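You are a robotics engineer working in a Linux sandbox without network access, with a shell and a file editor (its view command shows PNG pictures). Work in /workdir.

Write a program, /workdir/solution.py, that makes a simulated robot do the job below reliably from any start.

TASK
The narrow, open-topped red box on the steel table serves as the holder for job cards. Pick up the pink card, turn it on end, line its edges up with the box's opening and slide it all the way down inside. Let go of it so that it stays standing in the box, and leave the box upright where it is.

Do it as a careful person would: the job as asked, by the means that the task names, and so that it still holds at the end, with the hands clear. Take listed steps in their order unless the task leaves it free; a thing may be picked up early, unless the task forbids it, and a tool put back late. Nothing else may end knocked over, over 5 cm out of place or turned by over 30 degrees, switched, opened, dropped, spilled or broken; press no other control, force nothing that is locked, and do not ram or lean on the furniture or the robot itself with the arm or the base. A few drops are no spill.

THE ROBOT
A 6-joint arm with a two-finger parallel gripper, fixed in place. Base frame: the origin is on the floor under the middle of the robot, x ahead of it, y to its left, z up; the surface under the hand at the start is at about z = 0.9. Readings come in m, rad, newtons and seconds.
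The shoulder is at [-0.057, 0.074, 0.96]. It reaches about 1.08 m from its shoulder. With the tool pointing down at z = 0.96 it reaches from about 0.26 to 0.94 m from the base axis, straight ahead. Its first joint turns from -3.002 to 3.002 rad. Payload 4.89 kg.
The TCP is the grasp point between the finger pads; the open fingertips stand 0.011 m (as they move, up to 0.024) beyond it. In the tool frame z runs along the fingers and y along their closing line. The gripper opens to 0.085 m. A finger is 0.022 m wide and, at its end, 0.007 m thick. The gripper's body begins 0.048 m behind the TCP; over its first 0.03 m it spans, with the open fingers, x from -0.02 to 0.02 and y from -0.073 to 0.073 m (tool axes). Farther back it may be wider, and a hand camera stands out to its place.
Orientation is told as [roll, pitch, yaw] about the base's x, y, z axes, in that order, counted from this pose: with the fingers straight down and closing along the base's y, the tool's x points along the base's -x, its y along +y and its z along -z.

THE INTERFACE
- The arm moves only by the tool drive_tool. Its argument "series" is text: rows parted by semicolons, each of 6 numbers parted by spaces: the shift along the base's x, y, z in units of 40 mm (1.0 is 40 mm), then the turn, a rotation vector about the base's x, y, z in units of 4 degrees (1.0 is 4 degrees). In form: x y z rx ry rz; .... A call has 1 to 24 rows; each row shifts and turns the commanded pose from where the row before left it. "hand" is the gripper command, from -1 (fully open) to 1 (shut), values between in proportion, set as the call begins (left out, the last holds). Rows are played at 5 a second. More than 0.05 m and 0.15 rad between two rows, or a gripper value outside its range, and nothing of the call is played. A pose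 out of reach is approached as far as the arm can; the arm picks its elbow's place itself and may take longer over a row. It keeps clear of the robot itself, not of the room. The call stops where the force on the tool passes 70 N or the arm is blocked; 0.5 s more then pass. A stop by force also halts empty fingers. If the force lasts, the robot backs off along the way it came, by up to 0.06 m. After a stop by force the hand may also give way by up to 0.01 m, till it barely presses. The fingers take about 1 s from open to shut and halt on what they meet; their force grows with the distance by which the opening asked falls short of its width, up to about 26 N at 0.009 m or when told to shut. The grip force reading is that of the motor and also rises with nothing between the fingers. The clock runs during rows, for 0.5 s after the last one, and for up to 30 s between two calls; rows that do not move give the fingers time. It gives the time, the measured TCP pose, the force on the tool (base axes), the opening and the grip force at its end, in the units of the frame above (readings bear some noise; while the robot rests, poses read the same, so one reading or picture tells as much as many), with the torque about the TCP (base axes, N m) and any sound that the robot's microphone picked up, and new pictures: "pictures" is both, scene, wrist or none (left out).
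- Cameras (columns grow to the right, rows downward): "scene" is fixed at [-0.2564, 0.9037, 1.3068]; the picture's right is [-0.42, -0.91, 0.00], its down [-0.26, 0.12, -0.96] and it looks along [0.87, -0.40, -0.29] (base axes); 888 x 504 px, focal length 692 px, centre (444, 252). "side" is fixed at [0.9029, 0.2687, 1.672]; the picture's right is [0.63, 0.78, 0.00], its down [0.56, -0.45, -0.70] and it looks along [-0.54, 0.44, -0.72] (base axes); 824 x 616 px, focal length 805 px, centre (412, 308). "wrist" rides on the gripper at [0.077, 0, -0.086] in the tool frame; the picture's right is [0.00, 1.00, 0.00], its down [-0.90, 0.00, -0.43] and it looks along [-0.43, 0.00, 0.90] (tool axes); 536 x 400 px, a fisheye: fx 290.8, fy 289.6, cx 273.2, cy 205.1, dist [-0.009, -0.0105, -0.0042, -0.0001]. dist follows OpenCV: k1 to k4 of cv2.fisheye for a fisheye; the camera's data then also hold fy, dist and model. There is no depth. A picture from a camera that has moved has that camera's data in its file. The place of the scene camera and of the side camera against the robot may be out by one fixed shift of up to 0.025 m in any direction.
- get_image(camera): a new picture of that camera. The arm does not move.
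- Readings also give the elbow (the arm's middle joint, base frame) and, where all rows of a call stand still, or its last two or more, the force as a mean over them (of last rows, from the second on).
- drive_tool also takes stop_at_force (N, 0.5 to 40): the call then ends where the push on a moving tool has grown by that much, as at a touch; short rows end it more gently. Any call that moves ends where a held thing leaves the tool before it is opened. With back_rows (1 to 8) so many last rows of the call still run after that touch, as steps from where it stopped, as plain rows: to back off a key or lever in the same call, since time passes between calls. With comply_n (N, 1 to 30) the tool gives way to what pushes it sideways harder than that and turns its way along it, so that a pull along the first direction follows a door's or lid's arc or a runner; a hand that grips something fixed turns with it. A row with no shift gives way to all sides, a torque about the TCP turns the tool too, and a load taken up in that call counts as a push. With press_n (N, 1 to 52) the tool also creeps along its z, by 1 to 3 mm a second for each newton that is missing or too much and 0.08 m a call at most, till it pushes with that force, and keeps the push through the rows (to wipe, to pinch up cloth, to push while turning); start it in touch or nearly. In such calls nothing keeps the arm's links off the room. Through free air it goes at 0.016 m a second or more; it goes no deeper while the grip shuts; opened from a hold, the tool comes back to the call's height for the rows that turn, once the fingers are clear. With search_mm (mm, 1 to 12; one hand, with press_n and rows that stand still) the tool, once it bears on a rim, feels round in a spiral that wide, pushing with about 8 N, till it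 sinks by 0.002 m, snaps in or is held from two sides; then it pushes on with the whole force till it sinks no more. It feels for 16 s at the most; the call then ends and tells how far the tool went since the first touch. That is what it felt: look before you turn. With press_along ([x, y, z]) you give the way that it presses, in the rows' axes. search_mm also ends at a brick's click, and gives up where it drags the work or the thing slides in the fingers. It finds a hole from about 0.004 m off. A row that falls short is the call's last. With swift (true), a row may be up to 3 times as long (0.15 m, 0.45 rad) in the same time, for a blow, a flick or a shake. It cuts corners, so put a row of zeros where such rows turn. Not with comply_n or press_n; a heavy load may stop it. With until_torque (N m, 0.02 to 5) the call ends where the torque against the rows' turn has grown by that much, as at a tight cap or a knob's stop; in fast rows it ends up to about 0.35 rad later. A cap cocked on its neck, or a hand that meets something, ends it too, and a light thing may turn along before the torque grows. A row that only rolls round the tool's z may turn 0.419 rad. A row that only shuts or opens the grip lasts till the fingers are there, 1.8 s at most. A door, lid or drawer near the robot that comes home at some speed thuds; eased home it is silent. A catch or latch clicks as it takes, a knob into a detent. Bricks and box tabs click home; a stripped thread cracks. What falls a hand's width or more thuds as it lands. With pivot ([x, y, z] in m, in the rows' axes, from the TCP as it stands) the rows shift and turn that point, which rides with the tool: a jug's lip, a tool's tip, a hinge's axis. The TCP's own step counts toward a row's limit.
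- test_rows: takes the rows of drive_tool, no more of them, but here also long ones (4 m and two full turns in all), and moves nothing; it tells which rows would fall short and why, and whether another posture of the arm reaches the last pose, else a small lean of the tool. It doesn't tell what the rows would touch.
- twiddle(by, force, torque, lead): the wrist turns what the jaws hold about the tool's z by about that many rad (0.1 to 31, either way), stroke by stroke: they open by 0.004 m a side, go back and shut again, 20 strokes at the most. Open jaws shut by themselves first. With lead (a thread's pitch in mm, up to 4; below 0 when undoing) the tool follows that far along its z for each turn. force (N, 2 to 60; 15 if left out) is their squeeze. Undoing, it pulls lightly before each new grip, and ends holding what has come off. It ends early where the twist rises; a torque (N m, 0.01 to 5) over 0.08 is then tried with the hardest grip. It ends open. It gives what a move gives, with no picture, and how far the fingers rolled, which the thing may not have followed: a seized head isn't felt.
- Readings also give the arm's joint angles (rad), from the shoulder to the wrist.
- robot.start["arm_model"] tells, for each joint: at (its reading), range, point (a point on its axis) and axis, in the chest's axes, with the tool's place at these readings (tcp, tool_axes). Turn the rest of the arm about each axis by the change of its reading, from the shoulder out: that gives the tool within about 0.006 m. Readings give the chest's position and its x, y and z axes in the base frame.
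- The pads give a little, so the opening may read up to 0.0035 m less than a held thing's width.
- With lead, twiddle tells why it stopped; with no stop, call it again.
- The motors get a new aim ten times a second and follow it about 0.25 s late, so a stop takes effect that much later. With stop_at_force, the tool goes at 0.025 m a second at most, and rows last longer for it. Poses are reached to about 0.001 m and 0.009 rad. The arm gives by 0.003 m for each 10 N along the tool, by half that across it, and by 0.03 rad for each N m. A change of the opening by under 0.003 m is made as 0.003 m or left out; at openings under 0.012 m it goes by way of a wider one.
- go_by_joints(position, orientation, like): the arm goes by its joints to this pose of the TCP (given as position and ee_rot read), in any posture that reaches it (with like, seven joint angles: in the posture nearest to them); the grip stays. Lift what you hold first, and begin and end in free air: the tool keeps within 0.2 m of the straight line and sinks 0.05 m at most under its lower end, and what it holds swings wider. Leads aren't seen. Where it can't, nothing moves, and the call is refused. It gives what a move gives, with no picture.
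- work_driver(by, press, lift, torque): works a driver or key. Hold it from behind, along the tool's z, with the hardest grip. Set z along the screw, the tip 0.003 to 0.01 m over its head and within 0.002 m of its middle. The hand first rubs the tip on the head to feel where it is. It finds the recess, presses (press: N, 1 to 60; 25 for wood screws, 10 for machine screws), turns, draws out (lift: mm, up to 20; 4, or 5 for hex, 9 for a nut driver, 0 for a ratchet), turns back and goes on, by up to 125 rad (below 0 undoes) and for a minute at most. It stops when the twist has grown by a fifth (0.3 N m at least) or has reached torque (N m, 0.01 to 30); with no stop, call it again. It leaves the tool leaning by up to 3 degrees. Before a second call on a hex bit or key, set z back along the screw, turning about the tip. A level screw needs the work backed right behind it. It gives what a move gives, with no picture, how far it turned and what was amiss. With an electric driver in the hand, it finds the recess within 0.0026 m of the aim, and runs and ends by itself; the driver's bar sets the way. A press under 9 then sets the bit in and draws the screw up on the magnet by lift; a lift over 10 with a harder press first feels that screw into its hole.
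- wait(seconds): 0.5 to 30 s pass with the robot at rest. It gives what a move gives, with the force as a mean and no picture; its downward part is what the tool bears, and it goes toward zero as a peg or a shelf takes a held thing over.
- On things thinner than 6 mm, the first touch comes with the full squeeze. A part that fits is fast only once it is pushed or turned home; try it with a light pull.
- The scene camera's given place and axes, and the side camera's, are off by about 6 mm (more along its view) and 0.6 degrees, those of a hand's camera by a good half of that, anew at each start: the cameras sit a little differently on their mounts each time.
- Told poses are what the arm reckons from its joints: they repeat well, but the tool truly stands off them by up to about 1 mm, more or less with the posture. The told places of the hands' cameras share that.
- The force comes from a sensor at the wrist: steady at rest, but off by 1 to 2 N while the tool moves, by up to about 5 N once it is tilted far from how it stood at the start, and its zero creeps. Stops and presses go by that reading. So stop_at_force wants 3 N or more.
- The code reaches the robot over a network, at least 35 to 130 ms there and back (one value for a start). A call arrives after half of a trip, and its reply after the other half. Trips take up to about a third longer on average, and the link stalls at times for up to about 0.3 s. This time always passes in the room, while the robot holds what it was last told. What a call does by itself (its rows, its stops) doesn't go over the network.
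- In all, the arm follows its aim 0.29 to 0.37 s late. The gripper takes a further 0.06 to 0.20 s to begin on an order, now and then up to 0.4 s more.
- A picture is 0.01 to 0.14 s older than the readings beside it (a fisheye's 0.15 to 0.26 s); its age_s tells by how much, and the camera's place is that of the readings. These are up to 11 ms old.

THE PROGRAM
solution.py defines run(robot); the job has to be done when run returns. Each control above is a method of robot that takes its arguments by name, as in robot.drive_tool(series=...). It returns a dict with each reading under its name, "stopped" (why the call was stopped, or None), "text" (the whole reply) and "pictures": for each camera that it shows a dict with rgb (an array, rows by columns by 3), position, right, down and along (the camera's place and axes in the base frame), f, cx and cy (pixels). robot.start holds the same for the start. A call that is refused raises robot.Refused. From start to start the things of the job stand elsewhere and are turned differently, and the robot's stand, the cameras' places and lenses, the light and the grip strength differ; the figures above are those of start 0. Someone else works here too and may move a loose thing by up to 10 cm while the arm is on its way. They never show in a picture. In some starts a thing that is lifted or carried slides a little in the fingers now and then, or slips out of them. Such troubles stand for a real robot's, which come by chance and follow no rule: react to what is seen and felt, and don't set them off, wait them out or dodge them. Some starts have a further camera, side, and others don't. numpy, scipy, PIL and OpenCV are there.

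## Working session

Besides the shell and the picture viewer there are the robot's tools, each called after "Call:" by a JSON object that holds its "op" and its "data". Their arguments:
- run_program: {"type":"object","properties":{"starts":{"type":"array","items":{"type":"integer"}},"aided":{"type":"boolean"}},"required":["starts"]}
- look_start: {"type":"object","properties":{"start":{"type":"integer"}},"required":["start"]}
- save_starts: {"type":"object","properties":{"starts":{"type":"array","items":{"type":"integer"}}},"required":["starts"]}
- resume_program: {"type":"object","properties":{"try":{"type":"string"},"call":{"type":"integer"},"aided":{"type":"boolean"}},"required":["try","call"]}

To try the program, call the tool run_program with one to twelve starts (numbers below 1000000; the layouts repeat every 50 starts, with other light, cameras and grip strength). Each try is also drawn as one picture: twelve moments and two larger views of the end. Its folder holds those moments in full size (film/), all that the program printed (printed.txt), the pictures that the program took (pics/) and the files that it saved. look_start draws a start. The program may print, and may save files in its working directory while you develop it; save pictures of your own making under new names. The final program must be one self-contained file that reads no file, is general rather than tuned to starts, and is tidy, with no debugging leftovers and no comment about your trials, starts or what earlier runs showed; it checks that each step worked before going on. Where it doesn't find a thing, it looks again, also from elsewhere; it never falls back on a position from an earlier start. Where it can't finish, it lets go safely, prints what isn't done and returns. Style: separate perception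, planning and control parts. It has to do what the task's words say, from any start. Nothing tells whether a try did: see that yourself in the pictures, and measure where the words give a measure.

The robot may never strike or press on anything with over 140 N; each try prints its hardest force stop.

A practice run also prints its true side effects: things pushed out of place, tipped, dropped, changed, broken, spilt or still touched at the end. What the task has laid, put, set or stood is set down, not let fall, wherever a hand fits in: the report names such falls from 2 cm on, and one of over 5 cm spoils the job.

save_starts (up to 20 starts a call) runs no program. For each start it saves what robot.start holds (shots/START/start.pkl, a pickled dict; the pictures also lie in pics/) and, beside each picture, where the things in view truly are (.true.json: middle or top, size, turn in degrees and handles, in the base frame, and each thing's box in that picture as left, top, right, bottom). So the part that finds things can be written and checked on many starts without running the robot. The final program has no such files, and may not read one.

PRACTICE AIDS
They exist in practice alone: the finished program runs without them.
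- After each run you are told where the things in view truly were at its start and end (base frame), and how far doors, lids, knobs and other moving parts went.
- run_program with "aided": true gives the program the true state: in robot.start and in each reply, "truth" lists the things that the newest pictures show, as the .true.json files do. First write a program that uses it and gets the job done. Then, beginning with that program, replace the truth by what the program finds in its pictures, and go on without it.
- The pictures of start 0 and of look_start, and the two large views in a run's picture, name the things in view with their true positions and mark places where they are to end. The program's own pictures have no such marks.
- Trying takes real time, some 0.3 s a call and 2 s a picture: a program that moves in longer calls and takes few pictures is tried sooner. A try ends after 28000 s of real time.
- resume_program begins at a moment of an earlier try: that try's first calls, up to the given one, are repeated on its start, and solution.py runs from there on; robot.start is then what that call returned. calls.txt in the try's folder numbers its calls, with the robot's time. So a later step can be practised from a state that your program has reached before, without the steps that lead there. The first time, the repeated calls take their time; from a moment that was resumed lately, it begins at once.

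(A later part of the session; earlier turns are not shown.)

```bash
cd /workdir && cat src/b_perception.py src/b2_perception.py
```

```text
# ======================================================================================
# Perception
# ======================================================================================

GLOW = 1.007    # the pale card looks this much larger on the dark table than it is


class View:
    """One picture with its camera model. For the wrist camera the hand is masked out."""

    def __init__(self, picture, shift=0.0, tool=None, opening=0.0):
        self.rgb = np.asarray(picture["rgb"], np.float32)
        axes = np.column_stack([picture["right"], picture["down"], picture["along"]])
        self.pose = Pose(np.asarray(picture["position"], float) + shift, axes)
        self.focal = np.array([picture["f"], picture.get("fy", picture["f"])])
        self.centre = np.array([picture["cx"], picture["cy"]]) - 0.5
        self.dist = picture.get("dist")
        self.usable = np.ones(self.rgb.shape[:2], np.float32)
        if tool is not None:
            self._mask_hand(tool, opening)

    def project(self, points):
        """Pixels of the points, and whether they lie in the lens's field."""
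        local = self.pose.to_local(points)
        radius = np.hypot(local[..., 0], local[..., 1]) + 1e-9
        angle = np.arctan2(radius, local[..., 2])
        if self.dist is None:
            bent = np.tan(np.minimum(angle, 1.4))
        else:
            bent = angle * np.polyval([*self.dist[::-1], 1.0], np.minimum(angle, 1.4) ** 2)
        return self.centre + self.focal * local[..., :2] * (bent / radius)[..., None], angle < 1.0

    def ray(self, pixel):
        """Direction of a pixel; the fisheye's small distortion is left out."""
        flat = (np.asarray(pixel, float) - self.centre) / self.focal
        radius = np.linalg.norm(flat) + 1e-9
        angle = np.arctan(radius) if self.dist is None else radius
        return self.pose.R @ np.append(flat / radius * np.sin(angle), np.cos(angle))

    def sample(self, points, image=None):
        """Values of the picture (or of a map made from it) at a 2-D array of points, and where
        they are seen."""
        pixels, in_field = self.project(points)
        pixels = pixels.astype(np.float32)
        values = cv2.remap(self.rgb if image is None else image, pixels, None, cv2.INTER_LINEAR)
        return values, in_field & (cv2.remap(self.usable, pixels, None, cv2.INTER_LINEAR) > 0.99)

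    def mask(self, points):
        """Leave out what lies behind the convex body that the points span."""
        pixels, _ = self.project(points)
        cv2.fillConvexPoly(self.usable, cv2.convexHull(pixels.astype(np.int32)), 0.0)

    def _mask_hand(self, tool, opening):
        """Leave out the fingers, their linkages and the palm."""
        inner, tip = opening / 2, fingertip_reach(opening)
        finger = lattice([-0.012, 0.012], [inner, inner + 0.016], [tip - 0.04, tip])
        linkage = np.vstack([
            lattice([-0.02, 0.02], [inner - 0.003, inner + 0.031], [tip - 0.042]),
            lattice([-0.02, 0.02], [0.005, 0.06], [-0.08])])
        palm = lattice([-0.025, 0.025], [0.0, 0.04], [-0.08, -0.05])
        for part, side in itertools.product((finger, linkage, palm), (1, -1)):
            self.mask(tool.to_base(part * [1, side, 1]))
        self.usable = cv2.erode(self.usable, np.ones((7, 7), np.uint8))


class Patch(NamedTuple):
    """A square raster on the x-y plane of a pose; columns run along x and rows along y."""
    plane: Pose
    half: float
    cell: float

    @property
    def ticks(self):
        count = int(round(self.half / self.cell))
        return np.arange(-count, count + 1) * self.cell

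    def points(self):
        x, y = np.meshgrid(self.ticks, self.ticks)
        return self.plane.to_base(np.stack([x, y, np.zeros_like(x)], -1))

    def read(self, raster, points):
        """Values of the raster at the points; zero off the patch."""
        cells = (self.plane.to_local(points) - self.ticks[0]) / self.cell
        return ndimage.map_coordinates(raster, [cells[..., 1], cells[..., 0]], order=0)


class Sighting(NamedTuple):
    pose: Pose
    support: float      # share of the visible outline that the picture bears out
    visible: float      # share of the outline in view
    scale: float        # seen size over true size


def ramp(values, low, high):
    return np.clip((values - low) / (high - low), 0.0, 1.0)


def magenta(rgb):
    """Above zero for pink, about zero for grey, white and beige."""
    logs = np.log(rgb + 8.0)
    return logs[..., 0] + logs[..., 2] - 2 * logs[..., 1]


def is_pink(rgb):
    """Pink under any usual light, or burnt out to white."""
    red, green, blue = np.moveaxis(rgb, -1, 0)
    tinted = (magenta(rgb) > 0.05) & (red > 1.02 * green) & (blue > 0.88 * green)
    return (tinted & (red < 1.7 * green)) | (rgb.min(-1) > 240)


def paleness(rgb):
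    """High for the card, low for the dark top and the red box."""
    return np.log(rgb[..., 1:].min(-1) + 20.0) + 2 * np.clip(magenta(rgb), -0.05, 0.15)


def redness(rgb):
    red, green, blue = np.moveaxis(rgb, -1, 0)
    strong = ramp((red - np.maximum(green, blue)) / (red + 15.0), 0.25, 0.5)
    not_orange = 1.0 - ramp((green - blue) / (red + 15.0), 0.16, 0.26)
    return (strong * not_orange).astype(np.float32)


def strongest_falls(profiles, offsets):
    """For each profile, the offset at which it falls fastest, and by how much it falls there."""
    fall = -ndimage.gaussian_filter1d(profiles, 1.5, axis=1, order=1, mode="nearest")
    peak = np.clip(fall.argmax(1), 1, len(offsets) - 2)
    before, at, after = (fall[np.arange(len(fall)), peak + k] for k in (-1, 0, 1))
    between = 0.5 * (after - before) / np.maximum(2 * at - before - after, 1e-6)
    step = offsets[1] - offsets[0]
    return offsets[peak] + np.clip(between, -1, 1) * step, 4 * at


def robust_solve(matrix, target, weights, tolerance):
    """Damped least squares that gives outliers little say."""
    solution = np.zeros(matrix.shape[1])
    for width in (4, 2, 1, 1, 1):
        trust = weights / (1 + ((target - matrix @ solution) / (width * tolerance)) ** 2) ** 2
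        normal = matrix.T @ (matrix * trust[:, None])
        normal += np.diag(1e-3 * np.diag(normal) + 1e-9)
        solution = np.linalg.solve(normal, matrix.T @ (trust * target))
    return solution


def fit_outline(view, pose, half, brightness, min_fall):
    """Slide, turn and scale a rectangle in its plane until it lies where brightness(colours)
    falls off outwards."""
    spots, normals = [], []
    for axis, side in itertools.product((0, 1), (1, -1)):
        normal, along = side * np.eye(3)[axis], np.eye(3)[1 - axis]
        for offset in np.arange(-half[1 - axis] + 0.006, half[1 - axis] - 0.005, 0.004):
            spots.append(normal * half[axis] + along * offset)
            normals.append(normal)
    spots, normals = np.array(spots), np.array(normals)
    matrix = np.column_stack([normals[:, :2], np.cross(spots, normals)[:, 2],
                              (spots * normals).sum(1)])
    pixel = np.linalg.norm(pose.p - view.pose.p) / view.focal[0]
    tolerance, scale = max(0.0012, 1.5 * pixel), 1.0
    for reach in (0.010, 0.007, 0.004, 0.004):
        offsets = np.linspace(-1, 1, 25) * max(reach, 5 * pixel)
        colours, seen = view.sample(pose.to_base(
            scale * spots[:, None] + offsets[:, None] * normals[:, None]))
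        seen = seen.all(1)
        places, falls = strongest_falls(brightness(colours), offsets)
        weights = seen * ramp(falls, 0.5 * min_fall, 2 * min_fall)
        step = robust_solve(matrix, places, weights, tolerance)
        pose = pose @ Pose.flat(*step[:3])
        scale = float(np.clip(scale + step[3], 0.8, 1.25))
    agree = seen & (falls > min_fall) & (np.abs(places - matrix @ step) < 1.5 * tolerance)
    return Sighting(pose, agree.sum() / max(seen.sum(), 1), seen.mean(), scale)


def fit_card(view, guess, visible=0.4):
    """Refine a guess of the card's pose; None if what is there isn't the card, or if less than the
    given share of its outline shows."""
    face = lattice(np.linspace(-0.05, 0.05, 11), np.linspace(-0.028, 0.028, 7), [0.0])[None]
    colours, seen = view.sample(guess.to_base(face))
    if seen.mean() < 0.3:
        return None
    colour = np.median(colours[seen], 0)

    def likeness(rgb):
        unlike = np.linalg.norm(rgb - colour, axis=-1) / np.linalg.norm(colour)
        return -np.hypot(unlike, 0.5 * np.minimum(np.abs(magenta(rgb) - magenta(colour)), 0.2))

    found = fit_outline(view, guess, CARD_HALF, likeness, 0.025)
    colours, seen = view.sample(found.pose.to_base(face))
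    plain = (likeness(colours)[seen] > -0.25).mean() if seen.any() else 0.0
    good = is_pink(colour) and plain > 0.7 and found.support > 0.8 and found.visible > visible
    return found if good and abs(found.scale - 1) < 0.15 else None


def find_card(view, plane, radius, angles=np.arange(0, np.pi, np.pi / 24)):
    """Search the given plane around its origin for a plain, pale pink patch of the card's size."""
    patch = Patch(plane, radius + 0.09, 0.004)
    colours, seen = view.sample(patch.points(), cv2.GaussianBlur(view.rgb, (0, 0), 0.8))
    if not seen.any():
        return None
    pale = paleness(colours)
    pale = np.where(seen, pale - np.percentile(pale[seen], 40), 0.0).astype(np.float32)

    def mean_over(image, region):
        return cv2.filter2D(image, -1, (region / region.sum()).astype(np.float32))

    kernel_points = Patch(Pose.flat(0, 0, 0), 0.09, patch.cell).points()
    scores = []
    for angle in angles:
        outside = (np.abs(kernel_points @ turn(UP, angle)) - CARD_HALF)[..., :2].max(-1)
        face, ring = outside < -0.002, (outside > 0.002) & (outside < 0.014)
        mean = mean_over(pale, face)
        spread = np.sqrt(np.maximum(mean_over(pale ** 2, face) - mean ** 2, 0.0))
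        scores.append(mean - mean_over(pale, ring) - 0.5 * spread)
    best, best_angle = np.max(scores, 0), angles[np.argmax(scores, 0)]
    x, y = np.meshgrid(patch.ticks, patch.ticks)
    best *= cv2.blur((is_pink(colours) & seen).astype(np.float32), (17, 17)) ** 2
    best[np.hypot(x, y) > radius] = 0.0
    for _ in range(10):
        at = np.unravel_index(best.argmax(), best.shape)
        if best[at] < 0.03:
            break
        found = fit_card(view, plane @ Pose.flat(x[at], y[at], best_angle[at]))
        if found:
            return found
        best[np.hypot(x - x[at], y - y[at]) < 0.03] = 0.0
    return None


def card_plane(point):
    """The plane of the upper face of a card that lies on the table."""
    return Pose.flat(point[0], point[1], 0.0, TABLE_Z + 2 * CARD_HALF[2])


def lying(face):
    """The pose of a lying card's middle, from that of its upper face."""
    return face.shifted(-CARD_HALF[2] * UP)


def box_walls():
    """Points on the box's outer walls: places, normals, areas and how red the print is there."""
    places, normals, areas, reds = [], [], [], []
    heights = np.arange(0.005, RIM_HEIGHT, 0.0096)
    for axis, side, height in itertools.product((0, 1), (1, -1), heights):
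        normal, along = side * np.eye(3)[axis], np.eye(3)[1 - axis]
        taper = ramp(height, 0.045, RIM_HEIGHT) * np.array([0.001, 0.005])
        half, count = BOX_HALF[:2] - taper, (6, 12)[axis]
        upper = height > 0.045
        for share in (np.arange(count) + 0.5) / count * 2 - 1:
            places.append(normal * half[axis] + along * share * half[1 - axis] + height * UP)
            normals.append(unit(normal + UP * upper * (0.03, 0.15)[axis]))
            areas.append(0.0096 * 2 * half[1 - axis] / count)
            reds.append(1.0 if upper else (0.25, 0.65)[axis])
    return np.array(places), np.array(normals), np.array(areas), np.array(reds)


BOX_WALLS = box_walls()


def mask_box(view, box):
    """Leave the box out of a wrist view."""
    view.mask(box.to_base(BOX_WALLS[0] * 1.07))


def box_scores(view, red, guesses):
    """For rows of (x, y, yaw): how much red the box would explain, and how much it should."""
    places, normals, areas, reds = BOX_WALLS
    turns = Rotation.from_rotvec(np.outer(guesses[:, 2], UP)).as_matrix()
    origins = np.column_stack([guesses[:, :2], np.full(len(guesses), TABLE_Z)])
    points = np.einsum("gij,kj->gki", turns, places) + origins[:, None]
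    to_camera = view.pose.p - points
    facing = (np.einsum("gij,kj->gki", turns, normals) * unit(to_camera)).sum(-1)
    values, seen = view.sample(points, red)
    weights = seen * areas * np.maximum(facing, 0) / (to_camera ** 2).sum(-1)
    return (weights * reds * (2 * values - reds)).sum(1), (weights * reds ** 2).sum(1)


def match_box(view, near, radius):
    """The box pose around a point that best explains the red in the picture, and how well."""
    red = cv2.GaussianBlur(redness(view.rgb), (0, 0), 1.0)
    span = np.arange(-radius, radius + 1e-6, 0.015)
    guesses = lattice(span + near[0], span + near[1], np.arange(0, np.pi, np.pi / 12))
    leaders = guesses[np.argsort(-box_scores(view, red, guesses)[0])[:5]]
    for step in (0.006, 0.003, 0.003, 0.0015, 0.0015):
        moves = lattice(*[[-1, 0, 1]] * 3) * [step, step, 16 * step]
        guesses = leaders[:, None] + moves
        scores, expected = box_scores(view, red, guesses.reshape(-1, 3))
        leaders = guesses[np.arange(len(leaders)), scores.reshape(len(leaders), -1).argmax(1)]
    best = scores.argmax()
    quality = scores[best] / (expected[best] + 1e-4)
    return Pose.flat(*guesses.reshape(-1, 3)[best], TABLE_Z), quality


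def spot_boxes(view, reach=1.25):
    """Rough poses of red things on the table that look like the box, with a quality each."""
    blobs = cv2.morphologyEx((redness(view.rgb) * view.usable > 0.5).astype(np.uint8),
                             cv2.MORPH_CLOSE, np.ones((7, 7), np.uint8))
    _, _, stats, middles = cv2.connectedComponentsWithStats(blobs)
    found = []
    for (_, _, width, height, area), middle in zip(stats[1:], middles[1:]):
        ray = view.ray(middle)
        distance = (TABLE_Z + 0.05 - view.pose.p[2]) / min(ray[2], -1e-3)
        place, pixel = view.pose.p + distance * ray, distance / view.focal[0]
        sized = area * pixel ** 2 > 0.0007 and 0.05 < max(width, height) * pixel < 0.24
        if sized and np.hypot(*place[:2]) < reach:
            found.append(match_box(view, place, 0.075))
    return [(pose, quality) for pose, quality in found if quality > 0.55]


def fit_box(view, guess, support=0.8):
    """Refine a guess of the box's pose by its pale rim; None if the rim isn't there."""
    rim = fit_outline(view, guess.shifted(RIM_HEIGHT * UP), RIM_HALF,
                      lambda rgb: np.log(rgb[..., 1] + 10.0), 0.08)
    good = rim.support > support and rim.visible > 0.6 and abs(rim.scale - 1) < 0.08
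    return rim.pose.shifted(-RIM_HEIGHT * UP) if good else None


def find_box(view, near):
    """The box's pose from a close view: its red walls give a guess, its rim the fit."""
    guess, quality = match_box(view, near, 0.135)
    return fit_box(view, guess) if quality > 0.3 else None


def refit_box(views, guess):
    """The median of the box's poses in views where the card may hide some of its rim."""
    fits = [fit_box(view, guess, support=0.6) or find_box(view, guess.p) for view in views]
    fits = [guess.inverse() @ box.nearest_twin(guess) for box in fits if box]
    return guess @ Pose.flat(*np.median([[*fit.p[:2], fit.yaw] for fit in fits], 0)) if fits else guess


def pinkness(view):
    """How surely each pixel shows the card: pink, not red, and paler or pinker than the table."""
    rgb = cv2.GaussianBlur(view.rgb, (0, 0), 0.8)
    table = np.median(rgb[view.usable > 0], 0)
    red, green, blue = np.moveaxis(np.log(rgb + 8.0), -1, 0)
    standing_out = magenta(rgb) - magenta(table) + 0.3 * (green - np.log(table[1] + 8.0))
    pink = np.minimum.reduce([ramp(magenta(rgb), 0.03, 0.11), ramp(standing_out, 0.13, 0.23),
                              ramp(green - red, -0.7, -0.55), ramp(blue - green, -0.1, -0.03)])
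    return cv2.medianBlur(pink.astype(np.float32), 5)


def hidden_by_box(eye, box, points):
    """Whether the box's walls or its filling hide the points from the eye."""
    eye, points = box.to_local(eye), box.to_local(points)
    height = points[..., 2:]
    to_rim = (eye - points) * np.maximum((RIM_HEIGHT - height) / (eye[2] - height), 0)
    inside = [(np.abs(points + share * to_rim)[..., :2] < RIM_HALF + 0.002).all(-1)
              for share in (0.0, 0.33, 0.67, 1.0)]
    return np.any(inside, 0) & ~(np.all(inside, 0) & (height[..., 0] > FILL_HEIGHT))


def find_card_at_box(views, box):
    """The pose of a card that rests anyhow in, on or against the box, or None. It is the one whose
    visible part covers the most pink, and the least else, in all the views."""
    pinks, rng = [pinkness(view) for view in views], np.random.default_rng(0)
    face = lattice(np.linspace(-1, 1, 13), np.linspace(-1, 1, 8), [0.0]) * (CARD_HALF - 0.001)

    def evidence(points):
        """For each view and point: +1 if it looks pink, -1 if not, 0 if it can't be seen."""
        samples = (view.sample(points, pink) for view, pink in zip(views, pinks))
        return np.array([(2 * values - 1) * (seen & ~hidden_by_box(view.pose.p, box, points))
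                         for view, (values, seen) in zip(views, samples)])

    def cover(places, axes):
        """For each view and pose: the pink share of the card, weighted by how squarely it shows."""
        points = np.einsum("nij,kj->nki", axes, face) + places[:, None]
        facing = np.abs([(axes[..., 2] * unit(view.pose.p - places)).sum(1) for view in views])
        sunk = np.maximum(TABLE_Z - points[..., 2].min(1), 0)
        return facing[..., None] * evidence(points) - 10 * sunk[:, None]

    span = np.arange(-0.18, 0.1801, 0.006)
    cells = box.to_base(lattice(span, span, np.arange(0.003, 0.15, 0.006)).reshape(len(span), -1, 3))
    votes = evidence(cells)
    hull = np.vstack([box.p, cells[(votes.sum(0) > 1.5) & (votes.min(0) > -0.5)]])
    places, axes = rng.choice(hull, 3000), Rotation.random(3000, rng).as_matrix()
    for k, (side, shift) in enumerate(lattice([1, -1], [-0.02, 0.0, 0.02])):
        places[k], axes[k] = card_in_box(box, 0.0, side, 0.14, (shift, 0.014), FLOOR_HEIGHT)
    leaders = np.argsort(-cover(places, axes).sum((0, 2)))[:24]
    places, axes = places[leaders], axes[leaders]
    for spread in np.geomspace(0.25, 0.015, 24):
        moves = spread * rng.normal(size=(2, len(places), 24, 3)) * (np.arange(24) > 0)[:, None]
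        turns = Rotation.from_rotvec(moves[0].reshape(-1, 3)).as_matrix()
        places = (places[:, None] + 0.04 * moves[1]).reshape(-1, 3)
        axes = turns @ np.repeat(axes, 24, 0)
        scores = cover(places, axes).sum((0, 2)).reshape(-1, 24)
        best = (scores.argmax(1) + 24 * np.arange(len(scores)))[np.argsort(-scores.max(1))]
        best = best[:max(len(best) - 1, 4)]
        places, axes = places[best], axes[best]
    shown = cover(places[:1], axes[:1])
    good = shown.sum() > 0.12 * len(face) and shown.sum() > 0.7 * np.abs(shown).sum()
    return Pose(places[0], axes[0]) if good else None


def is_propped(box, card):
    """Whether the card is raised off the table, and close enough to the box to rest on it."""
    face = card.to_base(lattice(np.linspace(-1, 1, 13), np.linspace(-1, 1, 8), [0.0]) * CARD_HALF)
    return card.p[2] > TABLE_Z + 0.012 and box_distance(face, box).min() < 0.02


def stands_in(box, card):
    """Whether the card stands on end with its lower edge down in the box."""
    down = -np.sign(card.R[2, 0])
    corners = box.to_local(card.to_base(lattice([down], [-1, 1], [0]) * CARD_HALF))
    return (np.abs(corners[:, :2]) < BOX_HALF[:2] + 0.002).all() and corners[:, 2].max() < 0.02
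def off_card(card, points):
    """How far the points lie outside the lying card's outline."""
    return (np.abs(card.to_local(points)) - CARD_HALF)[..., :2].max(-1)


class TableMap:
    """What pairs of wrist views, taken a short way apart, show at the table's height. Marks on its
    top lie at the same place in both; raised things shift one way and the floor far the other."""

    def __init__(self):
        self.patch = Patch(Pose.flat(0.0, 0.0, 0.0, TABLE_Z), 1.05, 0.002)
        self.points = self.patch.points()
        self.count, self.matches, self.pale, self.floor, self.waived, self.unseen, self.clutter = (
            np.zeros((7, *self.points.shape[:2]), np.float32))
        self.usual = 1.0        # how well bare table matches with this camera

    def _blur(self, values, seen, width):
        spread = width / self.patch.cell
        return (cv2.GaussianBlur(values * seen, (0, 0), spread)
                / (cv2.GaussianBlur(seen, (0, 0), spread) + 1e-6))

    def _compare(self, views, points, wanted, fine, coarse):
        """Where both views show the points, how alike their marks are, and the second's brightness."""
        colours, seen = zip(*(view.sample(points) for view in views))
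        seen = (seen[0] & seen[1] & wanted).astype(np.float32)
        greys = [np.log(rgb.mean(-1) + 10.0) for rgb in colours]
        a, b = (np.tanh((self._blur(grey, seen, fine) - self._blur(grey, seen, coarse)) / 0.04)
                for grey in greys)
        match = 2 * self._blur(a * b, seen, coarse) / (self._blur(a * a + b * b, seen, coarse) + 0.15)
        return seen, seen * match, greys[1]

    def add(self, views, card, box):
        """Enter a pair of views, leaving out what the card and the box hide."""
        eye = views[0].pose.p
        covered = off_card(card, self.points) < 0.006
        self.waived += covered
        wanted = ~covered & (np.linalg.norm(self.points - views[1].pose.p, axis=-1) < 0.46)
        for view in views:
            wanted[wanted] = ~hidden_by_box(view.pose.p, box, self.points[wanted])
        seen, match, grey = self._compare(views, self.points, wanted, 0.0012, 0.005)
        self.count += seen
        self.matches += match
        self.pale += seen * (grey - self._blur(grey, seen, 0.04) > 0.3)
        on_floor = eye + (self.points - eye) * eye[2] / (eye[2] - TABLE_Z)
        self.floor += self._compare(views, on_floor, wanted, 0.002, 0.01)[1] > 0.65
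        top = (self.count > 0) & (self.floor == 0)
        self.usual = np.percentile(self.matches[top] / self.count[top], 75)
        self._find_clutter()

    def waive(self, place):
        """Ask for no further look at a place, whether it was seen or not."""
        self.waived += np.linalg.norm(self.points - place, axis=-1) < 0.06
        self._find_clutter()

    def _find_clutter(self):
        """Rate places by the risk of sliding over them: pale things most, then wide raised ones,
        then what wasn't seen. The holes in the top are too small to count."""
        def blobs(marked, cells):
            disc = cv2.getStructuringElement(cv2.MORPH_ELLIPSE, (cells, cells))
            return cv2.dilate(cv2.morphologyEx(marked.astype(np.float32), cv2.MORPH_OPEN, disc),
                              np.ones((9, 9)))

        matches, count = (cv2.GaussianBlur(values, (0, 0), 3) for values in (self.matches, self.count))
        self.unseen = blobs(self.count + self.waived == 0, 15)
        self.clutter = np.maximum.reduce([10.0 * blobs(self.pale > 0.4 * self.count, 11),
                                          1.5 * blobs(matches < 0.65 * self.usual * count, 23),
                                          0.01 * self.unseen])

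    def clutter_at(self, points):
        return self.patch.read(self.clutter, points)

    def unseen_at(self, points):
        return self.patch.read(self.unseen, points) > 0

    def rough_edge(self):
        """The line that parts the table from the floor on the robot's side, or None."""
        seen = np.zeros(self.count.shape, bool)
        seen[::3, ::3] = (self.count + self.floor)[::3, ::3] > 0
        is_floor = self.floor[seen] > 0
        is_top = ramp(self.matches[seen] / np.maximum(self.count[seen], 1) / self.usual, 0.27, 0.8)
        step, band, best = 0.005, 8, (0.4, None)
        at = np.arange(2 * band, 300 - band)
        for yaw in np.radians(np.arange(-75, 75.1, 1.0)):
            normal = turn(UP, yaw)[:, 0]
            bins = np.clip(self.points[seen] @ normal / step, 0, 299).astype(int)
            area, top, floor = (np.append(0, np.bincount(bins, weights, 300).cumsum())
                                for weights in (None, is_top, is_floor))
            inner, outer = ((top[end] - top[end - band]) / (area[end] - area[end - band] + 40)
                            for end in (at + band, at))
            score = (inner - outer) * (floor[at] > max(250, 0.7 * floor[-1]))
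            if score.max() > best[0]:
                best = score.max(), Pose.flat(*(normal * step * at[score.argmax()])[:2], yaw, TABLE_Z)
        return best[1]


def fit_edge(views, guess, card):
    """The line near the guess where both views show a step in colour, or None."""
    edge = guess @ Pose.flat(0.01, guess.to_local(views[1].pose.p)[1], 0.0)
    along, offsets = np.arange(-0.24, 0.24, 0.002), np.arange(-0.055, 0.0551, 0.0005)
    points = edge.to_base(lattice(offsets, along, [0.0])).reshape(len(offsets), -1, 3)
    steps = []
    for view in views:
        colours, seen = view.sample(points)
        slope = ndimage.gaussian_filter(np.log(colours + 10.0), (2.5, 2, 0), order=(1, 0, 0))
        slope = np.hypot(slope.mean(-1), 2 * (slope[..., 0] - slope[..., 2]))
        seen = ndimage.minimum_filter(seen & (off_card(card, points) > 0.004), (13, 7))
        steps.append(seen * slope / (slope + 0.04))
    step = np.minimum(*steps)
    lines = lattice(np.arange(-0.03, 0.0301, 0.0005), np.arange(-0.1, 0.1001, 0.002))
    rows = np.rint((lines[:, :1] - lines[:, 1:] * along - offsets[0]) / 0.0005).astype(int)
    strengths = step[rows, np.arange(len(along))].sum(1)
    best = strengths.argmax()
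    if strengths[best] < max(35.0, 2.0 * np.median(strengths)):
        return None
    return edge @ Pose.flat(lines[best, 0], 0.0, lines[best, 1])


def join_edges(stretches):
    """The one line through the measured stretches of the table's edge."""
    ends = np.vstack([stretch.to_base(lattice([0], [-0.1, 0.1], [0])) for stretch in stretches])
    depth, along, _ = stretches[0].to_local(ends).T
    slope, offset = np.polyfit(along, depth, 1)
    return stretches[0] @ Pose.flat(offset, 0.0, -np.arctan(slope))


def wrist_camera_error(sightings):
    """How far the wrist camera sits off its told place, in its own axes, from (view, sighting) pairs
    of the resting card with the camera rolled differently. The card's seen size gives its distance."""
    rows, targets = [0.1 * np.eye(3, 5)], [np.zeros(3)]
    for view, card in sightings:
        place = view.pose.p + (card.pose.p - view.pose.p) * GLOW / card.scale
        rows.append(np.hstack([-view.pose.R, np.eye(3, 2)]))
        targets.append(place - card.pose.p * UP)
    return np.linalg.lstsq(np.vstack(rows), np.concatenate(targets), rcond=None)[0][:3]
```

Call:
{"op": "run_program", "data": {"starts": [40,41,42,43,44,45,46,47,48,49]}}

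```text
start 40: the program ran to its end; ended at 202 s after 134 calls; force stops 0; side effects: none; picture: runs/045_start40/film.png
truly, at the start (base frame, m): job card middle [0.69, 0.526, 0.901], turned -155.0 degrees; tea box top [0.824, 0.566, 0.903], turned 95.0 degrees; caliper slide middle [0.678, -0.039, 0.923], slid to 0.0 (shut 0.0, open 0.14); steel setting plate middle [0.694, 0.027, 0.909], turned -4.0 degrees; vernier caliper middle [0.78, 0.008, 0.92], turned 29.0 degrees
truly, at the end (base frame, m): job card middle [0.8, 0.565, 0.966], turned -175.0 degrees; tea box top [0.824, 0.566, 0.903], turned 95.0 degrees; type plate middle [0.776, 0.43, 0.902], turned 0.0 degrees; tea box middle [0.824, 0.566, 0.939], turned 95.0 degrees; arbor press lever middle [1.046, 0.422, 1.265], turned to -0.0 degrees (shut 0.0, open 85.0); fixture power switch middle [0.995, 0.65, 1.024], turned to 0.0 degrees (shut 0.0, open 90.0); arbor press ram middle [1.11, 0.37, 1.128], slid to -0.0 (shut 0.0, open 0.042); fixture test button middle [0.995, 0.8, 1.02], slid to -0.0 (shut 0.0, open 0.005); steel setting plate middle [0.694, 0.027, 0.909], turned -4.0 degrees
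truly, parts that move: caliper slide slides from 0 (shut) to 140 (open) mm: 0 at the start, 0 to 0 on the way, 0 at the end; fixture power switch turns from 0 (shut) to 90 (open) degrees: 0 at the start, 0 to 0 on the way, 0 at the end; arbor press lever turns from 0 (shut) to 85 (open) degrees: -0 at the start, -0 to -0 on the way, -0 at the end; fixture test button slides from 0 (shut) to 5 (open) mm: -0 at the start, -0 to -0 on the way, -0 at the end; arbor press ram slides from 0 (shut) to 42 (open) mm: -0 at the start, -0 to -0 on the way, -0 at the end; front toggle clamp turns from 0 (shut) to 80 (open) degrees: -0 at the start, -0 to -0 on the way, -0 at the end
Done: the card stands in the box.

start 41: the program ran to its end; ended at 331 s after 268 calls; force stops 0; side effects: none; picture: runs/045_start41/film.png
truly, at the start (base frame, m): job card middle [0.378, -0.343, 0.901], turned 29.0 degrees; tea box top [0.785, -0.301, 0.903], turned -5.0 degrees; type plate middle [0.464, -0.597, 0.902], turned -45.0 degrees
truly, at the end (base frame, m): job card middle [0.708, 0.114, 0.901], turned -51.0 degrees; tea box top [0.785, -0.301, 0.903], turned -5.0 degrees; tea box middle [0.785, -0.301, 0.939], turned -5.0 degrees
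Setback: no way to the table's edge was found.
Setback: no way to the table's edge was found.
Setback: no way to the table's edge was found.
Setback: no way to the table's edge was found.
Setback: no way to the table's edge was found.
Setback: no way to the table's edge was found.
Setback: no way to the table's edge was found.
Setback: no way to the table's edge was found.
Setback: no way to the table's edge was found.
Setback: no way to the table's edge was found.
Setback: no way to the table's edge was found.
Setback: no way to the table's edge was found.
Setback: no way to the table's edge was found.
Setback: no way to the table's edge was found.
Setback: no way to the table's edge was found.
Not done: the card isn't seen standing in the box.

start 42: the program ran to its end; ended at 155 s after 98 calls; force stops 0; side effects: none; picture: runs/045_start42/film.png
truly, at the start (base frame, m): job card middle [0.435, 0.478, 0.901], turned 138.0 degrees; tea box top [0.79, 0.76, 0.903], turned -177.0 degrees
truly, at the end (base frame, m): job card middle [0.793, 0.736, 0.966], turned -87.0 degrees; tea box top [0.79, 0.76, 0.903], turned -177.0 degrees; tea box middle [0.79, 0.76, 0.939], turned -177.0 degrees; type plate middle [0.721, 0.48, 0.902], turned 0.0 degrees; fixture power switch middle [0.995, 0.7, 1.024], turned to 0.0 degrees (shut 0.0, open 90.0); fixture test button middle [0.995, 0.85, 1.02], slid to -0.0 (shut 0.0, open 0.005); arbor press lever middle [1.046, 0.472, 1.265], turned to -0.0 degrees (shut 0.0, open 85.0); front toggle clamp middle [1.122, 0.752, 0.979], turned to -0.0 degrees (shut 0.0, open 80.0); arbor press ram middle [1.11, 0.42, 1.128], slid to -0.0 (shut 0.0, open 0.042)
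truly, parts that move: fixture power switch turns from 0 (shut) to 90 (open) degrees: 0 at the start, 0 to 0 on the way, 0 at the end; fixture test button slides from 0 (shut) to 5 (open) mm: -0 at the start, -0 to -0 on the way, -0 at the end; arbor press lever turns from 0 (shut) to 85 (open) degrees: -0 at the start, -0 to -0 on the way, -0 at the end; arbor press ram slides from 0 (shut) to 42 (open) mm: -0 at the start, -0 to -0 on the way, -0 at the end; front toggle clamp turns from 0 (shut) to 80 (open) degrees: -0 at the start, -0 to -0 on the way, -0 at the end; side toggle clamp turns from 0 (shut) to 80 (open) degrees: -0 at the start, -0 to -0 on the way, -0 at the end
Done: the card stands in the box.

start 43: the program ran to its end; ended at 353 s after 222 calls; force stops 0; side effects: none; picture: runs/045_start43/film.png
truly, at the start (base frame, m): job card middle [0.369, 0.815, 0.901], turned 138.0 degrees; tea box top [0.552, 0.865, 0.903], turned -13.0 degrees; type plate middle [0.6, 0.58, 0.902], turned 0.0 degrees; steel setting plate middle [0.517, 0.178, 0.909], turned -4.0 degrees; vernier caliper middle [0.603, 0.159, 0.92], turned 29.0 degrees; caliper slide middle [0.501, 0.112, 0.923], slid to 0.0 (shut 0.0, open 0.14)
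truly, at the end (base frame, m): job card middle [0.547, 0.841, 0.965], turned 77.0 degrees; tea box top [0.553, 0.864, 0.903], turned -13.0 degrees; tea box middle [0.553, 0.864, 0.939], turned -13.0 degrees; type plate middle [0.6, 0.58, 0.902], turned 0.0 degrees
truly, parts that move: caliper slide slides from 0 (shut) to 140 (open) mm: 0 at the start, 0 to 0 on the way, 0 at the end; fixture test button slides from 0 (shut) to 5 (open) mm: -0 at the start, -0 to -0 on the way, -0 at the end; fixture power switch turns from 0 (shut) to 90 (open) degrees: 0 at the start, 0 to 0 on the way, 0 at the end
Setback: a move was stopped (stopped in row 10: the held thing left the tool; the commanded pose is now the measured one).
Done: the card stands in the box.

start 44: the program ran to its end; ended at 178 s after 122 calls; force stops 0; side effects: none; picture: runs/045_start44/film.png
truly, at the start (base frame, m): job card middle [0.457, 0.327, 0.901], turned 118.0 degrees; tea box top [0.481, 0.811, 0.903], turned -36.0 degrees; type plate middle [0.524, 0.43, 0.902], turned 0.0 degrees; steel setting plate middle [0.441, 0.027, 0.909], turned -4.0 degrees
truly, at the end (base frame, m): job card middle [0.466, 0.792, 0.966], turned -126.0 degrees; tea box top [0.481, 0.811, 0.903], turned -36.0 degrees; tea box middle [0.481, 0.811, 0.939], turned -36.0 degrees; type plate middle [0.524, 0.43, 0.902], turned 0.0 degrees
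truly, parts that move: caliper slide slides from 0 (shut) to 140 (open) mm: 0 at the start, 0 to 0 on the way, 0 at the end
Done: the card stands in the box.

start 45: the program ran to its end; ended at 175 s after 118 calls; force stops 0; side effects: none; picture: runs/045_start45/film.png
truly, at the start (base frame, m): job card middle [0.503, 0.344, 0.901], turned 73.0 degrees; tea box top [0.592, 0.49, 0.903], turned -135.0 degrees; tea box middle [0.592, 0.49, 0.939], turned -135.0 degrees; type plate middle [0.65, 0.264, 0.902], turned 0.0 degrees
truly, at the end (base frame, m): job card middle [0.574, 0.508, 0.966], turned -45.0 degrees; tea box top [0.592, 0.49, 0.903], turned -135.0 degrees; type plate middle [0.65, 0.264, 0.902], turned 0.0 degrees; tea box middle [0.592, 0.49, 0.939], turned -135.0 degrees
Done: the card stands in the box.

start 46: the program ran to its end; ended at 146 s after 97 calls; force stops 0; side effects: none; picture: runs/045_start46/film.png
truly, at the start (base frame, m): job card middle [0.425, 0.252, 0.901], turned 108.0 degrees; tea box top [0.596, 0.394, 0.903], turned 73.0 degrees; type plate middle [0.6, 0.272, 0.902], turned 0.0 degrees; tea box middle [0.596, 0.394, 0.939], turned 73.0 degrees
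truly, at the end (base frame, m): job card middle [0.573, 0.402, 0.966], turned 163.0 degrees; tea box top [0.596, 0.394, 0.903], turned 73.0 degrees; type plate middle [0.6, 0.272, 0.902], turned 0.0 degrees; tea box middle [0.596, 0.394, 0.939], turned 73.0 degrees; steel setting plate middle [0.517, -0.13, 0.909], turned -4.0 degrees
truly, parts that move: caliper slide slides from 0 (shut) to 140 (open) mm: 0 at the start, 0 to 0 on the way, 0 at the end
Done: the card stands in the box.

start 47: the program ran to its end; ended at 244 s after 152 calls; force stops 0; side effects: none; picture: runs/045_start47/film.png
truly, at the start (base frame, m): job card middle [0.288, 0.52, 0.901], turned -24.0 degrees; tea box top [0.546, 0.656, 0.903], turned 173.0 degrees; steel setting plate middle [0.517, 0.034, 0.909], turned -4.0 degrees; vernier caliper middle [0.603, 0.015, 0.92], turned 29.0 degrees; caliper slide middle [0.501, -0.032, 0.923], slid to 0.0 (shut 0.0, open 0.14); type plate middle [0.6, 0.437, 0.902], turned 0.0 degrees
truly, at the end (base frame, m): job card middle [0.55, 0.68, 0.966], turned -96.0 degrees; tea box top [0.546, 0.656, 0.903], turned 173.0 degrees; tea box middle [0.546, 0.656, 0.939], turned 173.0 degrees; type plate middle [0.6, 0.437, 0.902], turned 0.0 degrees
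truly, parts that move: caliper slide slides from 0 (shut) to 140 (open) mm: 0 at the start, 0 to 0 on the way, 0 at the end; fixture power switch turns from 0 (shut) to 90 (open) degrees: 0 at the start, 0 to 0 on the way, 0 at the end
Setback: a move was stopped (stopped in row 24: the held thing left the tool; the commanded pose is now the measured one).
Done: the card stands in the box.

start 48: the program ran to its end; ended at 243 s after 153 calls; force stops 0; side effects: none; picture: runs/045_start48/film.png
truly, at the start (base frame, m): job card middle [0.374, 0.292, 0.901], turned 68.0 degrees; tea box top [0.649, 0.795, 0.903], turned -115.0 degrees; vernier caliper middle [0.656, 0.008, 0.92], turned 29.0 degrees; steel setting plate middle [0.57, 0.027, 0.909], turned -4.0 degrees; caliper slide middle [0.554, -0.039, 0.923], slid to 0.0 (shut 0.0, open 0.14)
truly, at the end (base frame, m): job card middle [0.63, 0.812, 0.966], turned -25.0 degrees; tea box top [0.649, 0.795, 0.903], turned -115.0 degrees; tea box middle [0.649, 0.795, 0.939], turned -115.0 degrees; type plate middle [0.653, 0.43, 0.902], turned 0.0 degrees; fixture power switch middle [0.995, 0.65, 1.024], turned to 0.0 degrees (shut 0.0, open 90.0); fixture test button middle [0.995, 0.8, 1.02], slid to -0.0 (shut 0.0, open 0.005)
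truly, parts that move: caliper slide slides from 0 (shut) to 140 (open) mm: 0 at the start, 0 to 0 on the way, 0 at the end; fixture power switch turns from 0 (shut) to 90 (open) degrees: 0 at the start, 0 to 0 on the way, 0 at the end; fixture test button slides from 0 (shut) to 5 (open) mm: -0 at the start, -0 to -0 on the way, -0 at the end
Setback: a move was stopped (stopped in row 24: the held thing left the tool; the commanded pose is now the measured one).
Done: the card stands in the box.

start 49: the program ran to its end; ended at 175 s after 118 calls; force stops 0; side effects: none; picture: runs/045_start49/film.png
truly, at the start (base frame, m): job card middle [0.45, 0.38, 0.901], turned -176.0 degrees; type plate middle [0.6, 0.26, 0.902], turned 0.0 degrees; tea box middle [0.63, 0.455, 0.939], turned -23.0 degrees
truly, at the end (base frame, m): job card middle [0.621, 0.433, 0.965], turned -113.0 degrees; tea box top [0.63, 0.455, 0.903], turned -23.0 degrees; tea box middle [0.63, 0.455, 0.939], turned -23.0 degrees; type plate middle [0.6, 0.26, 0.902], turned 0.0 degrees
truly, parts that move: fixture power switch turns from 0 (shut) to 90 (open) degrees: 0 at the start, 0 to 0 on the way, 0 at the end; arbor press lever turns from 0 (shut) to 85 (open) degrees: -0 at the start, -0 to -0 on the way, -0 at the end
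Done: the card stands in the box.
```

View /workdir/runs/045_start41/film.png

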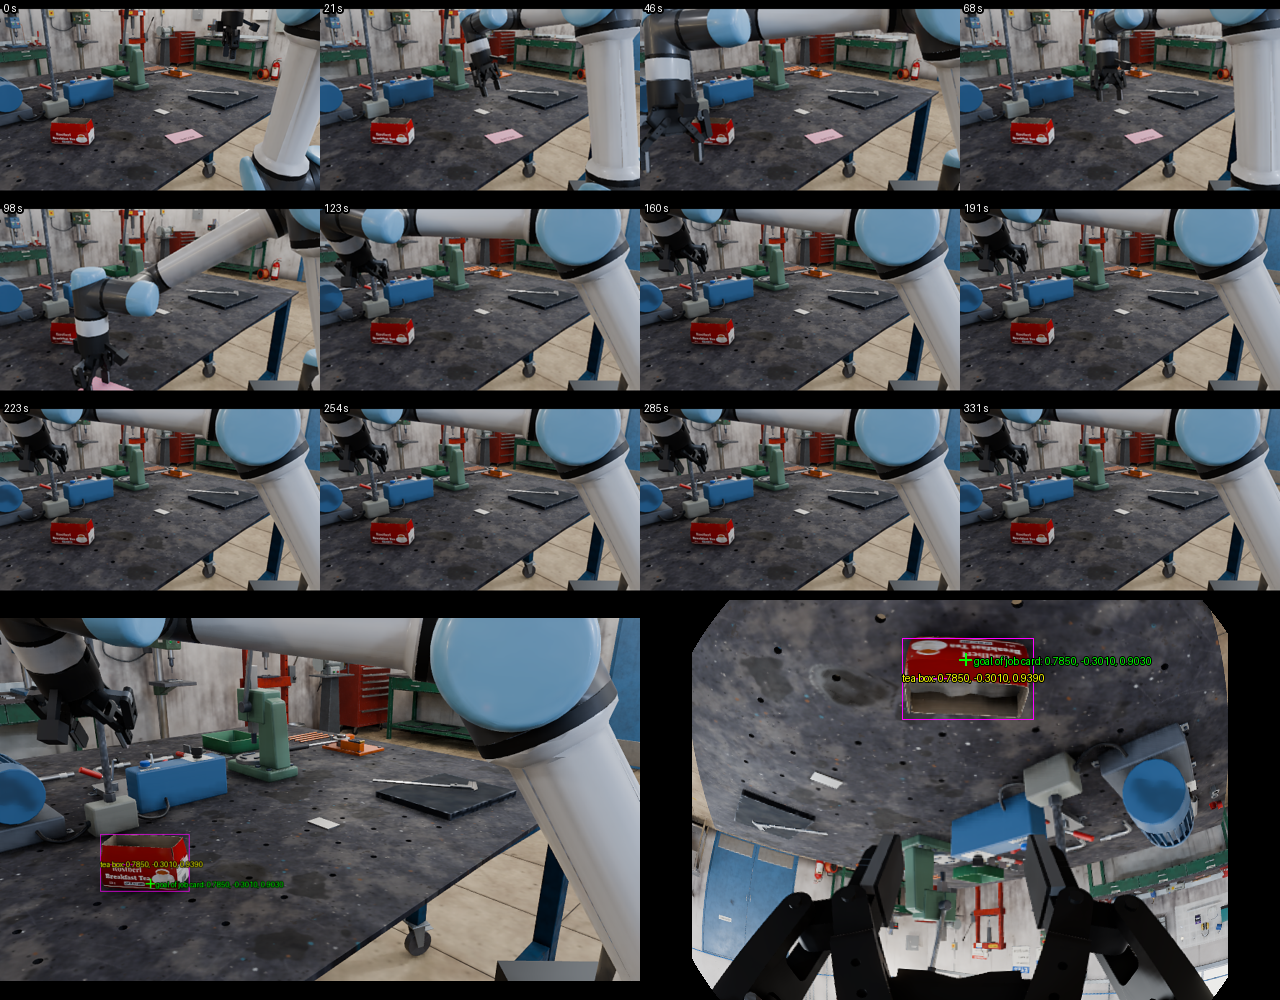

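```bash
cd /workdir && cp solution.py /tmp/final_045.py && rm -rf /tmp/src_bak7 && cp -r src /tmp/src_bak7 && ls runs/045_start41 runs/045_start41/pics | head -70; cut -c1-150 runs/045_start41/calls.txt | head -110; cat dev/hooks.py
```

```text
runs/045_start41:
calls.txt
film
film.png
pics
printed.txt
solution.py

runs/045_start41/pics:
000_scene.json
000_scene.png
000_side.json
000_side.png
000_wrist.json
000_wrist.png
002_wrist.json
002_wrist.png
003_side.json
003_side.png
004_scene.json
004_scene.png
010_wrist.json
010_wrist.png
015_wrist.json
015_wrist.png
021_wrist.json
021_wrist.png
023_wrist.json
023_wrist.png
028_wrist.json
028_wrist.png
033_wrist.json
033_wrist.png
038_wrist.json
038_wrist.png
042_wrist.json
042_wrist.png
047_wrist.json
047_wrist.png
052_wrist.json
052_wrist.png
057_wrist.json
057_wrist.png
061_wrist.json
061_wrist.png
066_wrist.json
066_wrist.png
071_wrist.json
071_wrist.png
077_wrist.json
077_wrist.png
083_wrist.json
083_wrist.png
088_wrist.json
088_wrist.png
093_wrist.json
093_wrist.png
102_wrist.json
102_wrist.png
105_wrist.json
105_wrist.png
106_side.json
106_side.png
107_scene.json
107_scene.png
111_wrist.json
111_wrist.png
116_wrist.json
116_wrist.png
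119_wrist.json
1 1.1 s wait
2 1.2 s get_image
3 1.4 s get_image
4 1.5 s get_image
5 3.0 s test_rows
6 8.5 s drive_tool
7 10.6 s drive_tool
8 11.7 s wait
9 11.8 s get_image
10 12.0 s test_rows
11 13.5 s drive_tool
12 14.7 s wait
13 14.8 s get_image
14 15.0 s test_rows
15 20.6 s drive_tool
16 22.6 s drive_tool
17 23.8 s wait
18 23.9 s get_image
19 25.1 s wait
20 25.2 s get_image
21 26.4 s test_rows
22 27.9 s drive_tool
23 29.1 s wait
24 29.2 s get_image
25 30.5 s test_rows
26 33.8 s drive_tool
27 34.9 s wait
28 35.0 s get_image
29 36.5 s test_rows
30 39.5 s drive_tool
31 40.6 s wait
32 40.7 s get_image
33 40.8 s test_rows
34 42.3 s drive_tool
35 43.4 s wait
36 43.5 s get_image
37 45.9 s test_rows
38 48.4 s drive_tool
39 49.5 s wait
40 49.6 s get_image
41 49.7 s test_rows
42 51.2 s drive_tool
43 52.4 s wait
44 52.5 s get_image
45 54.6 s test_rows
46 56.1 s drive_tool
47 57.2 s wait
48 57.3 s get_image
49 57.4 s test_rows
50 58.9 s drive_tool
51 60.0 s wait
52 60.1 s get_image
53 62.3 s test_rows
54 64.0 s drive_tool
55 65.1 s wait
56 65.2 s get_image
57 65.4 s test_rows
58 66.9 s drive_tool
59 68.0 s wait
60 68.1 s get_image
61 72.2 s drive_tool
62 72.3 s test_rows
63 75.6 s drive_tool
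64 76.7 s wait
65 76.8 s get_image
66 78.2 s drive_tool
67 81.3 s drive_tool
68 83.2 s drive_tool
69 84.3 s wait
70 84.5 s get_image
71 90.0 s drive_tool
72 91.1 s drive_tool
73 92.2 s wait
74 92.3 s get_image
75 97.8 s drive_tool
76 98.9 s drive_tool
77 100.0 s wait
78 100.2 s get_image
79 105.0 s drive_tool
80 106.9 s drive_tool
81 108.2 s drive_tool
82 108.4 s test_rows
83 109.9 s drive_tool
84 111.0 s wait
85 111.1 s get_image
86 113.8 s drive_tool
87 115.0 s wait
88 115.1 s get_image
89 115.2 s get_image
90 115.3 s get_image
91 116.4 s test_rows
92 117.7 s drive_tool
93 118.8 s wait
94 118.9 s get_image
95 119.2 s test_rows
96 122.5 s drive_tool
97 123.6 s wait
98 123.8 s get_image
99 126.8 s drive_tool
100 127.9 s wait
101 128.0 s get_image
102 128.2 s get_image
103 128.3 s get_image
104 130.2 s test_rows
105 133.5 s drive_tool
106 134.6 s wait
107 134.7 s get_image
108 135.0 s test_rows
109 138.3 s drive_tool
110 139.4 s wait


# ---- DEV HOOKS ----
import time as _time, pickle as _pickle, traceback as _tb
np.set_printoptions(precision=4, suppress=True, linewidth=200)
_T = {}
import builtins as _b
_F = [None]
def print(*a, **k):
    if _F[0] is None: _F[0] = open('dev.txt', 'w')
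    _b.print(*a, **k, file=_F[0], flush=True)
    t = str(a[0]) if a else ''
    if t[:1] not in ' <>': _b.print(*a, **k)
_LOG = []
class _Proxy:
    def __init__(s, robot):
        s._r = robot; s.start = robot.start; s.Refused = robot.Refused; s._last = {}; s._t = 0; s._n = 0; s._state = {k: robot.start[k] for k in ('position', 'ee_rot', 'gripper_width', 'joint angles', 'time_s')}
        s._truth(robot.start)
    def _truth(s, r):
        for t in r.get('truth') or []:
            if t['name'] in ('job card', 'tea box'):
                c = np.array(t.get('centre', t.get('top')))
                key = (*np.round(c[:2 if t['name'] == 'tea box' else 3], 4), round(t['yaw'], 1), t.get('tilt') or 0)
                _T[t['name']] = t
                if s._last.get(t['name']) != key:
                    s._last[t['name']] = key
                    print('      TRUE', t['name'], c, 'yaw', t['yaw'], 'tilt', t.get('tilt'), t.get('foot_top_z'), s._inhand(r, t, c))
    def _inhand(s, r, t, c):
        j = _JOB[0]
        if j is None or j.grip is None or t['name'] != 'job card' or 'position' not in r: return ''
        P = Pose(np.array(r['position']), Rotation.from_euler('xyz', r['ee_rot']).as_matrix() @ TOOL_DOWN) @ j.grip
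        return 'INHAND %s ext %.3f' % (np.round(1000 * P.to_local(c), 1), 2 * np.abs(P.R[2]) @ CARD_HALF)
    def __getattr__(s, name):
        f = getattr(s._r, name)
        def g(**kw):
            r = f(**kw); s._n += 1
            if name == 'drive_tool':
                o = {k: round(v, 2) for k, v in kw.items() if k not in ('series', 'press_along')}
                print('    #%d t%.1f rows%d' % (s._n, r['time_s'], kw['series'].count(';') + 1), o or '', r['position'], 'F', r['ft_force'], 'w', r['gripper_width'], r['gripper_force'], r['stopped'] or '', r.get('sound') or '')
            elif name == 'test_rows' and r.get('would fall short'):
                print('    #%d test_rows:' % s._n, str(r['would fall short'])[:200])
            elif name == 'get_image':
                print('    #%d picture' % s._n, kw['camera'])
                _LOG.append(dict(n=s._n, cam=kw['camera'], state=s._state, truth=r.get('truth'), step=list(_STACK), pic=r['pictures'][kw['camera']],
                                 job={k: (None if getattr(_JOB[0], k, None) is None else tuple(getattr(_JOB[0], k))) for k in ('card', 'box', 'edge', 'grip')}, werr=np.array(_JOB[0].eyes.wrist_error)))
            if 'position' in r:
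                s._state = {k: r[k] for k in ('position', 'ee_rot', 'gripper_width', 'joint angles', 'time_s')}
            s._truth(r)
            return r
        return g
_STACK = []; _JOB = [None]
def _err(P, name):
    t = _T.get(name)
    if P is None: return '-'
    if t is not None and abs(P.R[2, 2]) < 0.99: return 'err3 %s tilt %.0f' % (np.round(1000 * (P.p - np.array(t['centre'])), 1), np.degrees(np.arccos(abs(P.R[2, 2]))))
    if t is None: return '%s %.1f' % (P.p, np.degrees(P.yaw))
    c = np.array(t.get('centre', t.get('top')))
    return 'err %.1f %.1f mm %.1f deg' % (*(1000 * (P.p - c)[:2]), np.degrees(wrap(P.yaw - np.radians(t['yaw']), np.pi)))
def _wrap(name):
    f = getattr(Job, name)
    def g(self, *a, **k):
        _JOB[0] = self; t0 = _time.process_time(); _STACK.append(name)
        if name not in _QUIET: print('>' * len(_STACK), name)
        try:
            return f(self, *a, **k)
        finally:
            if name not in _QUIET:
                e = self.edge
                print('<' * len(_STACK), name, 'cpu %.1f' % (_time.process_time() - t0), '| card', _err(self.card, 'job card'), '| box', _err(self.box, 'tea box'),
                      '| edge', '-' if e is None else '%.4f %.2f' % (e.p @ e.R[:, 0], np.degrees(e.yaw)),
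                      '' if e is None or self.card is None else 'depth %.4f' % e.to_local(self.card.p)[0], '| werr', 1000 * self.eyes.wrist_error)
            _STACK.pop()
    setattr(Job, name, g)
_QUIET = ('travel', 'travel_to', 'look', 'look_down', 'second_view', 'map_pair', 'measure_card', 'edge_known_at', 'ready_to_take', 'insertions', 'holds_card', 'look_round_box', 'card_stands')
for _n, _f in list(vars(Job).items()):
    if callable(_f) and not _n.startswith('_') and not isinstance(_f, (staticmethod, property)):
        _wrap(_n)
def _show(name, fmt):
    f = globals()[name]
    def g(*a, **k):
        r = f(*a, **k)
        if r is not None:
            print('   ', name, fmt(r, a))
        return r
    globals()[name] = g
0 and _show('plan_slide', lambda r, a: 'cost %.2f hold %.0f ' % (r.cost, np.degrees(r.hold.yaw)) + ' '.join('(%.3f %.3f %.0f)' % (*c.p[:2], np.degrees(c.yaw)) for c in r.cards))
0 and _show('plan_picks', lambda r, a: '%d ' % len(r) + ' '.join('(c%.2f y%.2f yaw%.0f sl%.0f s%d)' % (p.cost, p.card.p[1], np.degrees(p.card.yaw), np.degrees(p.slant), p.side) for p in r[:3]))
_show('plan_approach', lambda r, a: ('-' if r[0] is None else 'pick c%.2f y%.2f yaw%.0f sl%.0f s%d' % (r[0].cost, r[0].card.p[1], np.degrees(r[0].card.yaw), np.degrees(r[0].slant), r[0].side)) + (' none' if r[1] is None else ' slide hold %.0f ' % np.degrees(r[1].hold.yaw) + ' '.join('(%.3f %.3f %.0f)' % (*c.p[:2], np.degrees(c.yaw)) for c in r[1].cards)))
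_fc = find_card_at_box
_run = run
def run(robot):
    try:
        _run(_Proxy(robot))
    except Exception:
        print('CRASH ' + _tb.format_exc()[-500:])
    finally:
        c = _T.get('job card')
        if c: _b.print('END tilt', c.get('tilt'), c.get('foot_top_z'))
        for e in _LOG:
            ok, e['pic']['rgb'] = cv2.imencode('.png', np.ascontiguousarray(e['pic']['rgb']))
        _pickle.dump(dict(log=_LOG, start={k: v for k, v in robot.start.items()}), open('log.pkl', 'wb'))
```

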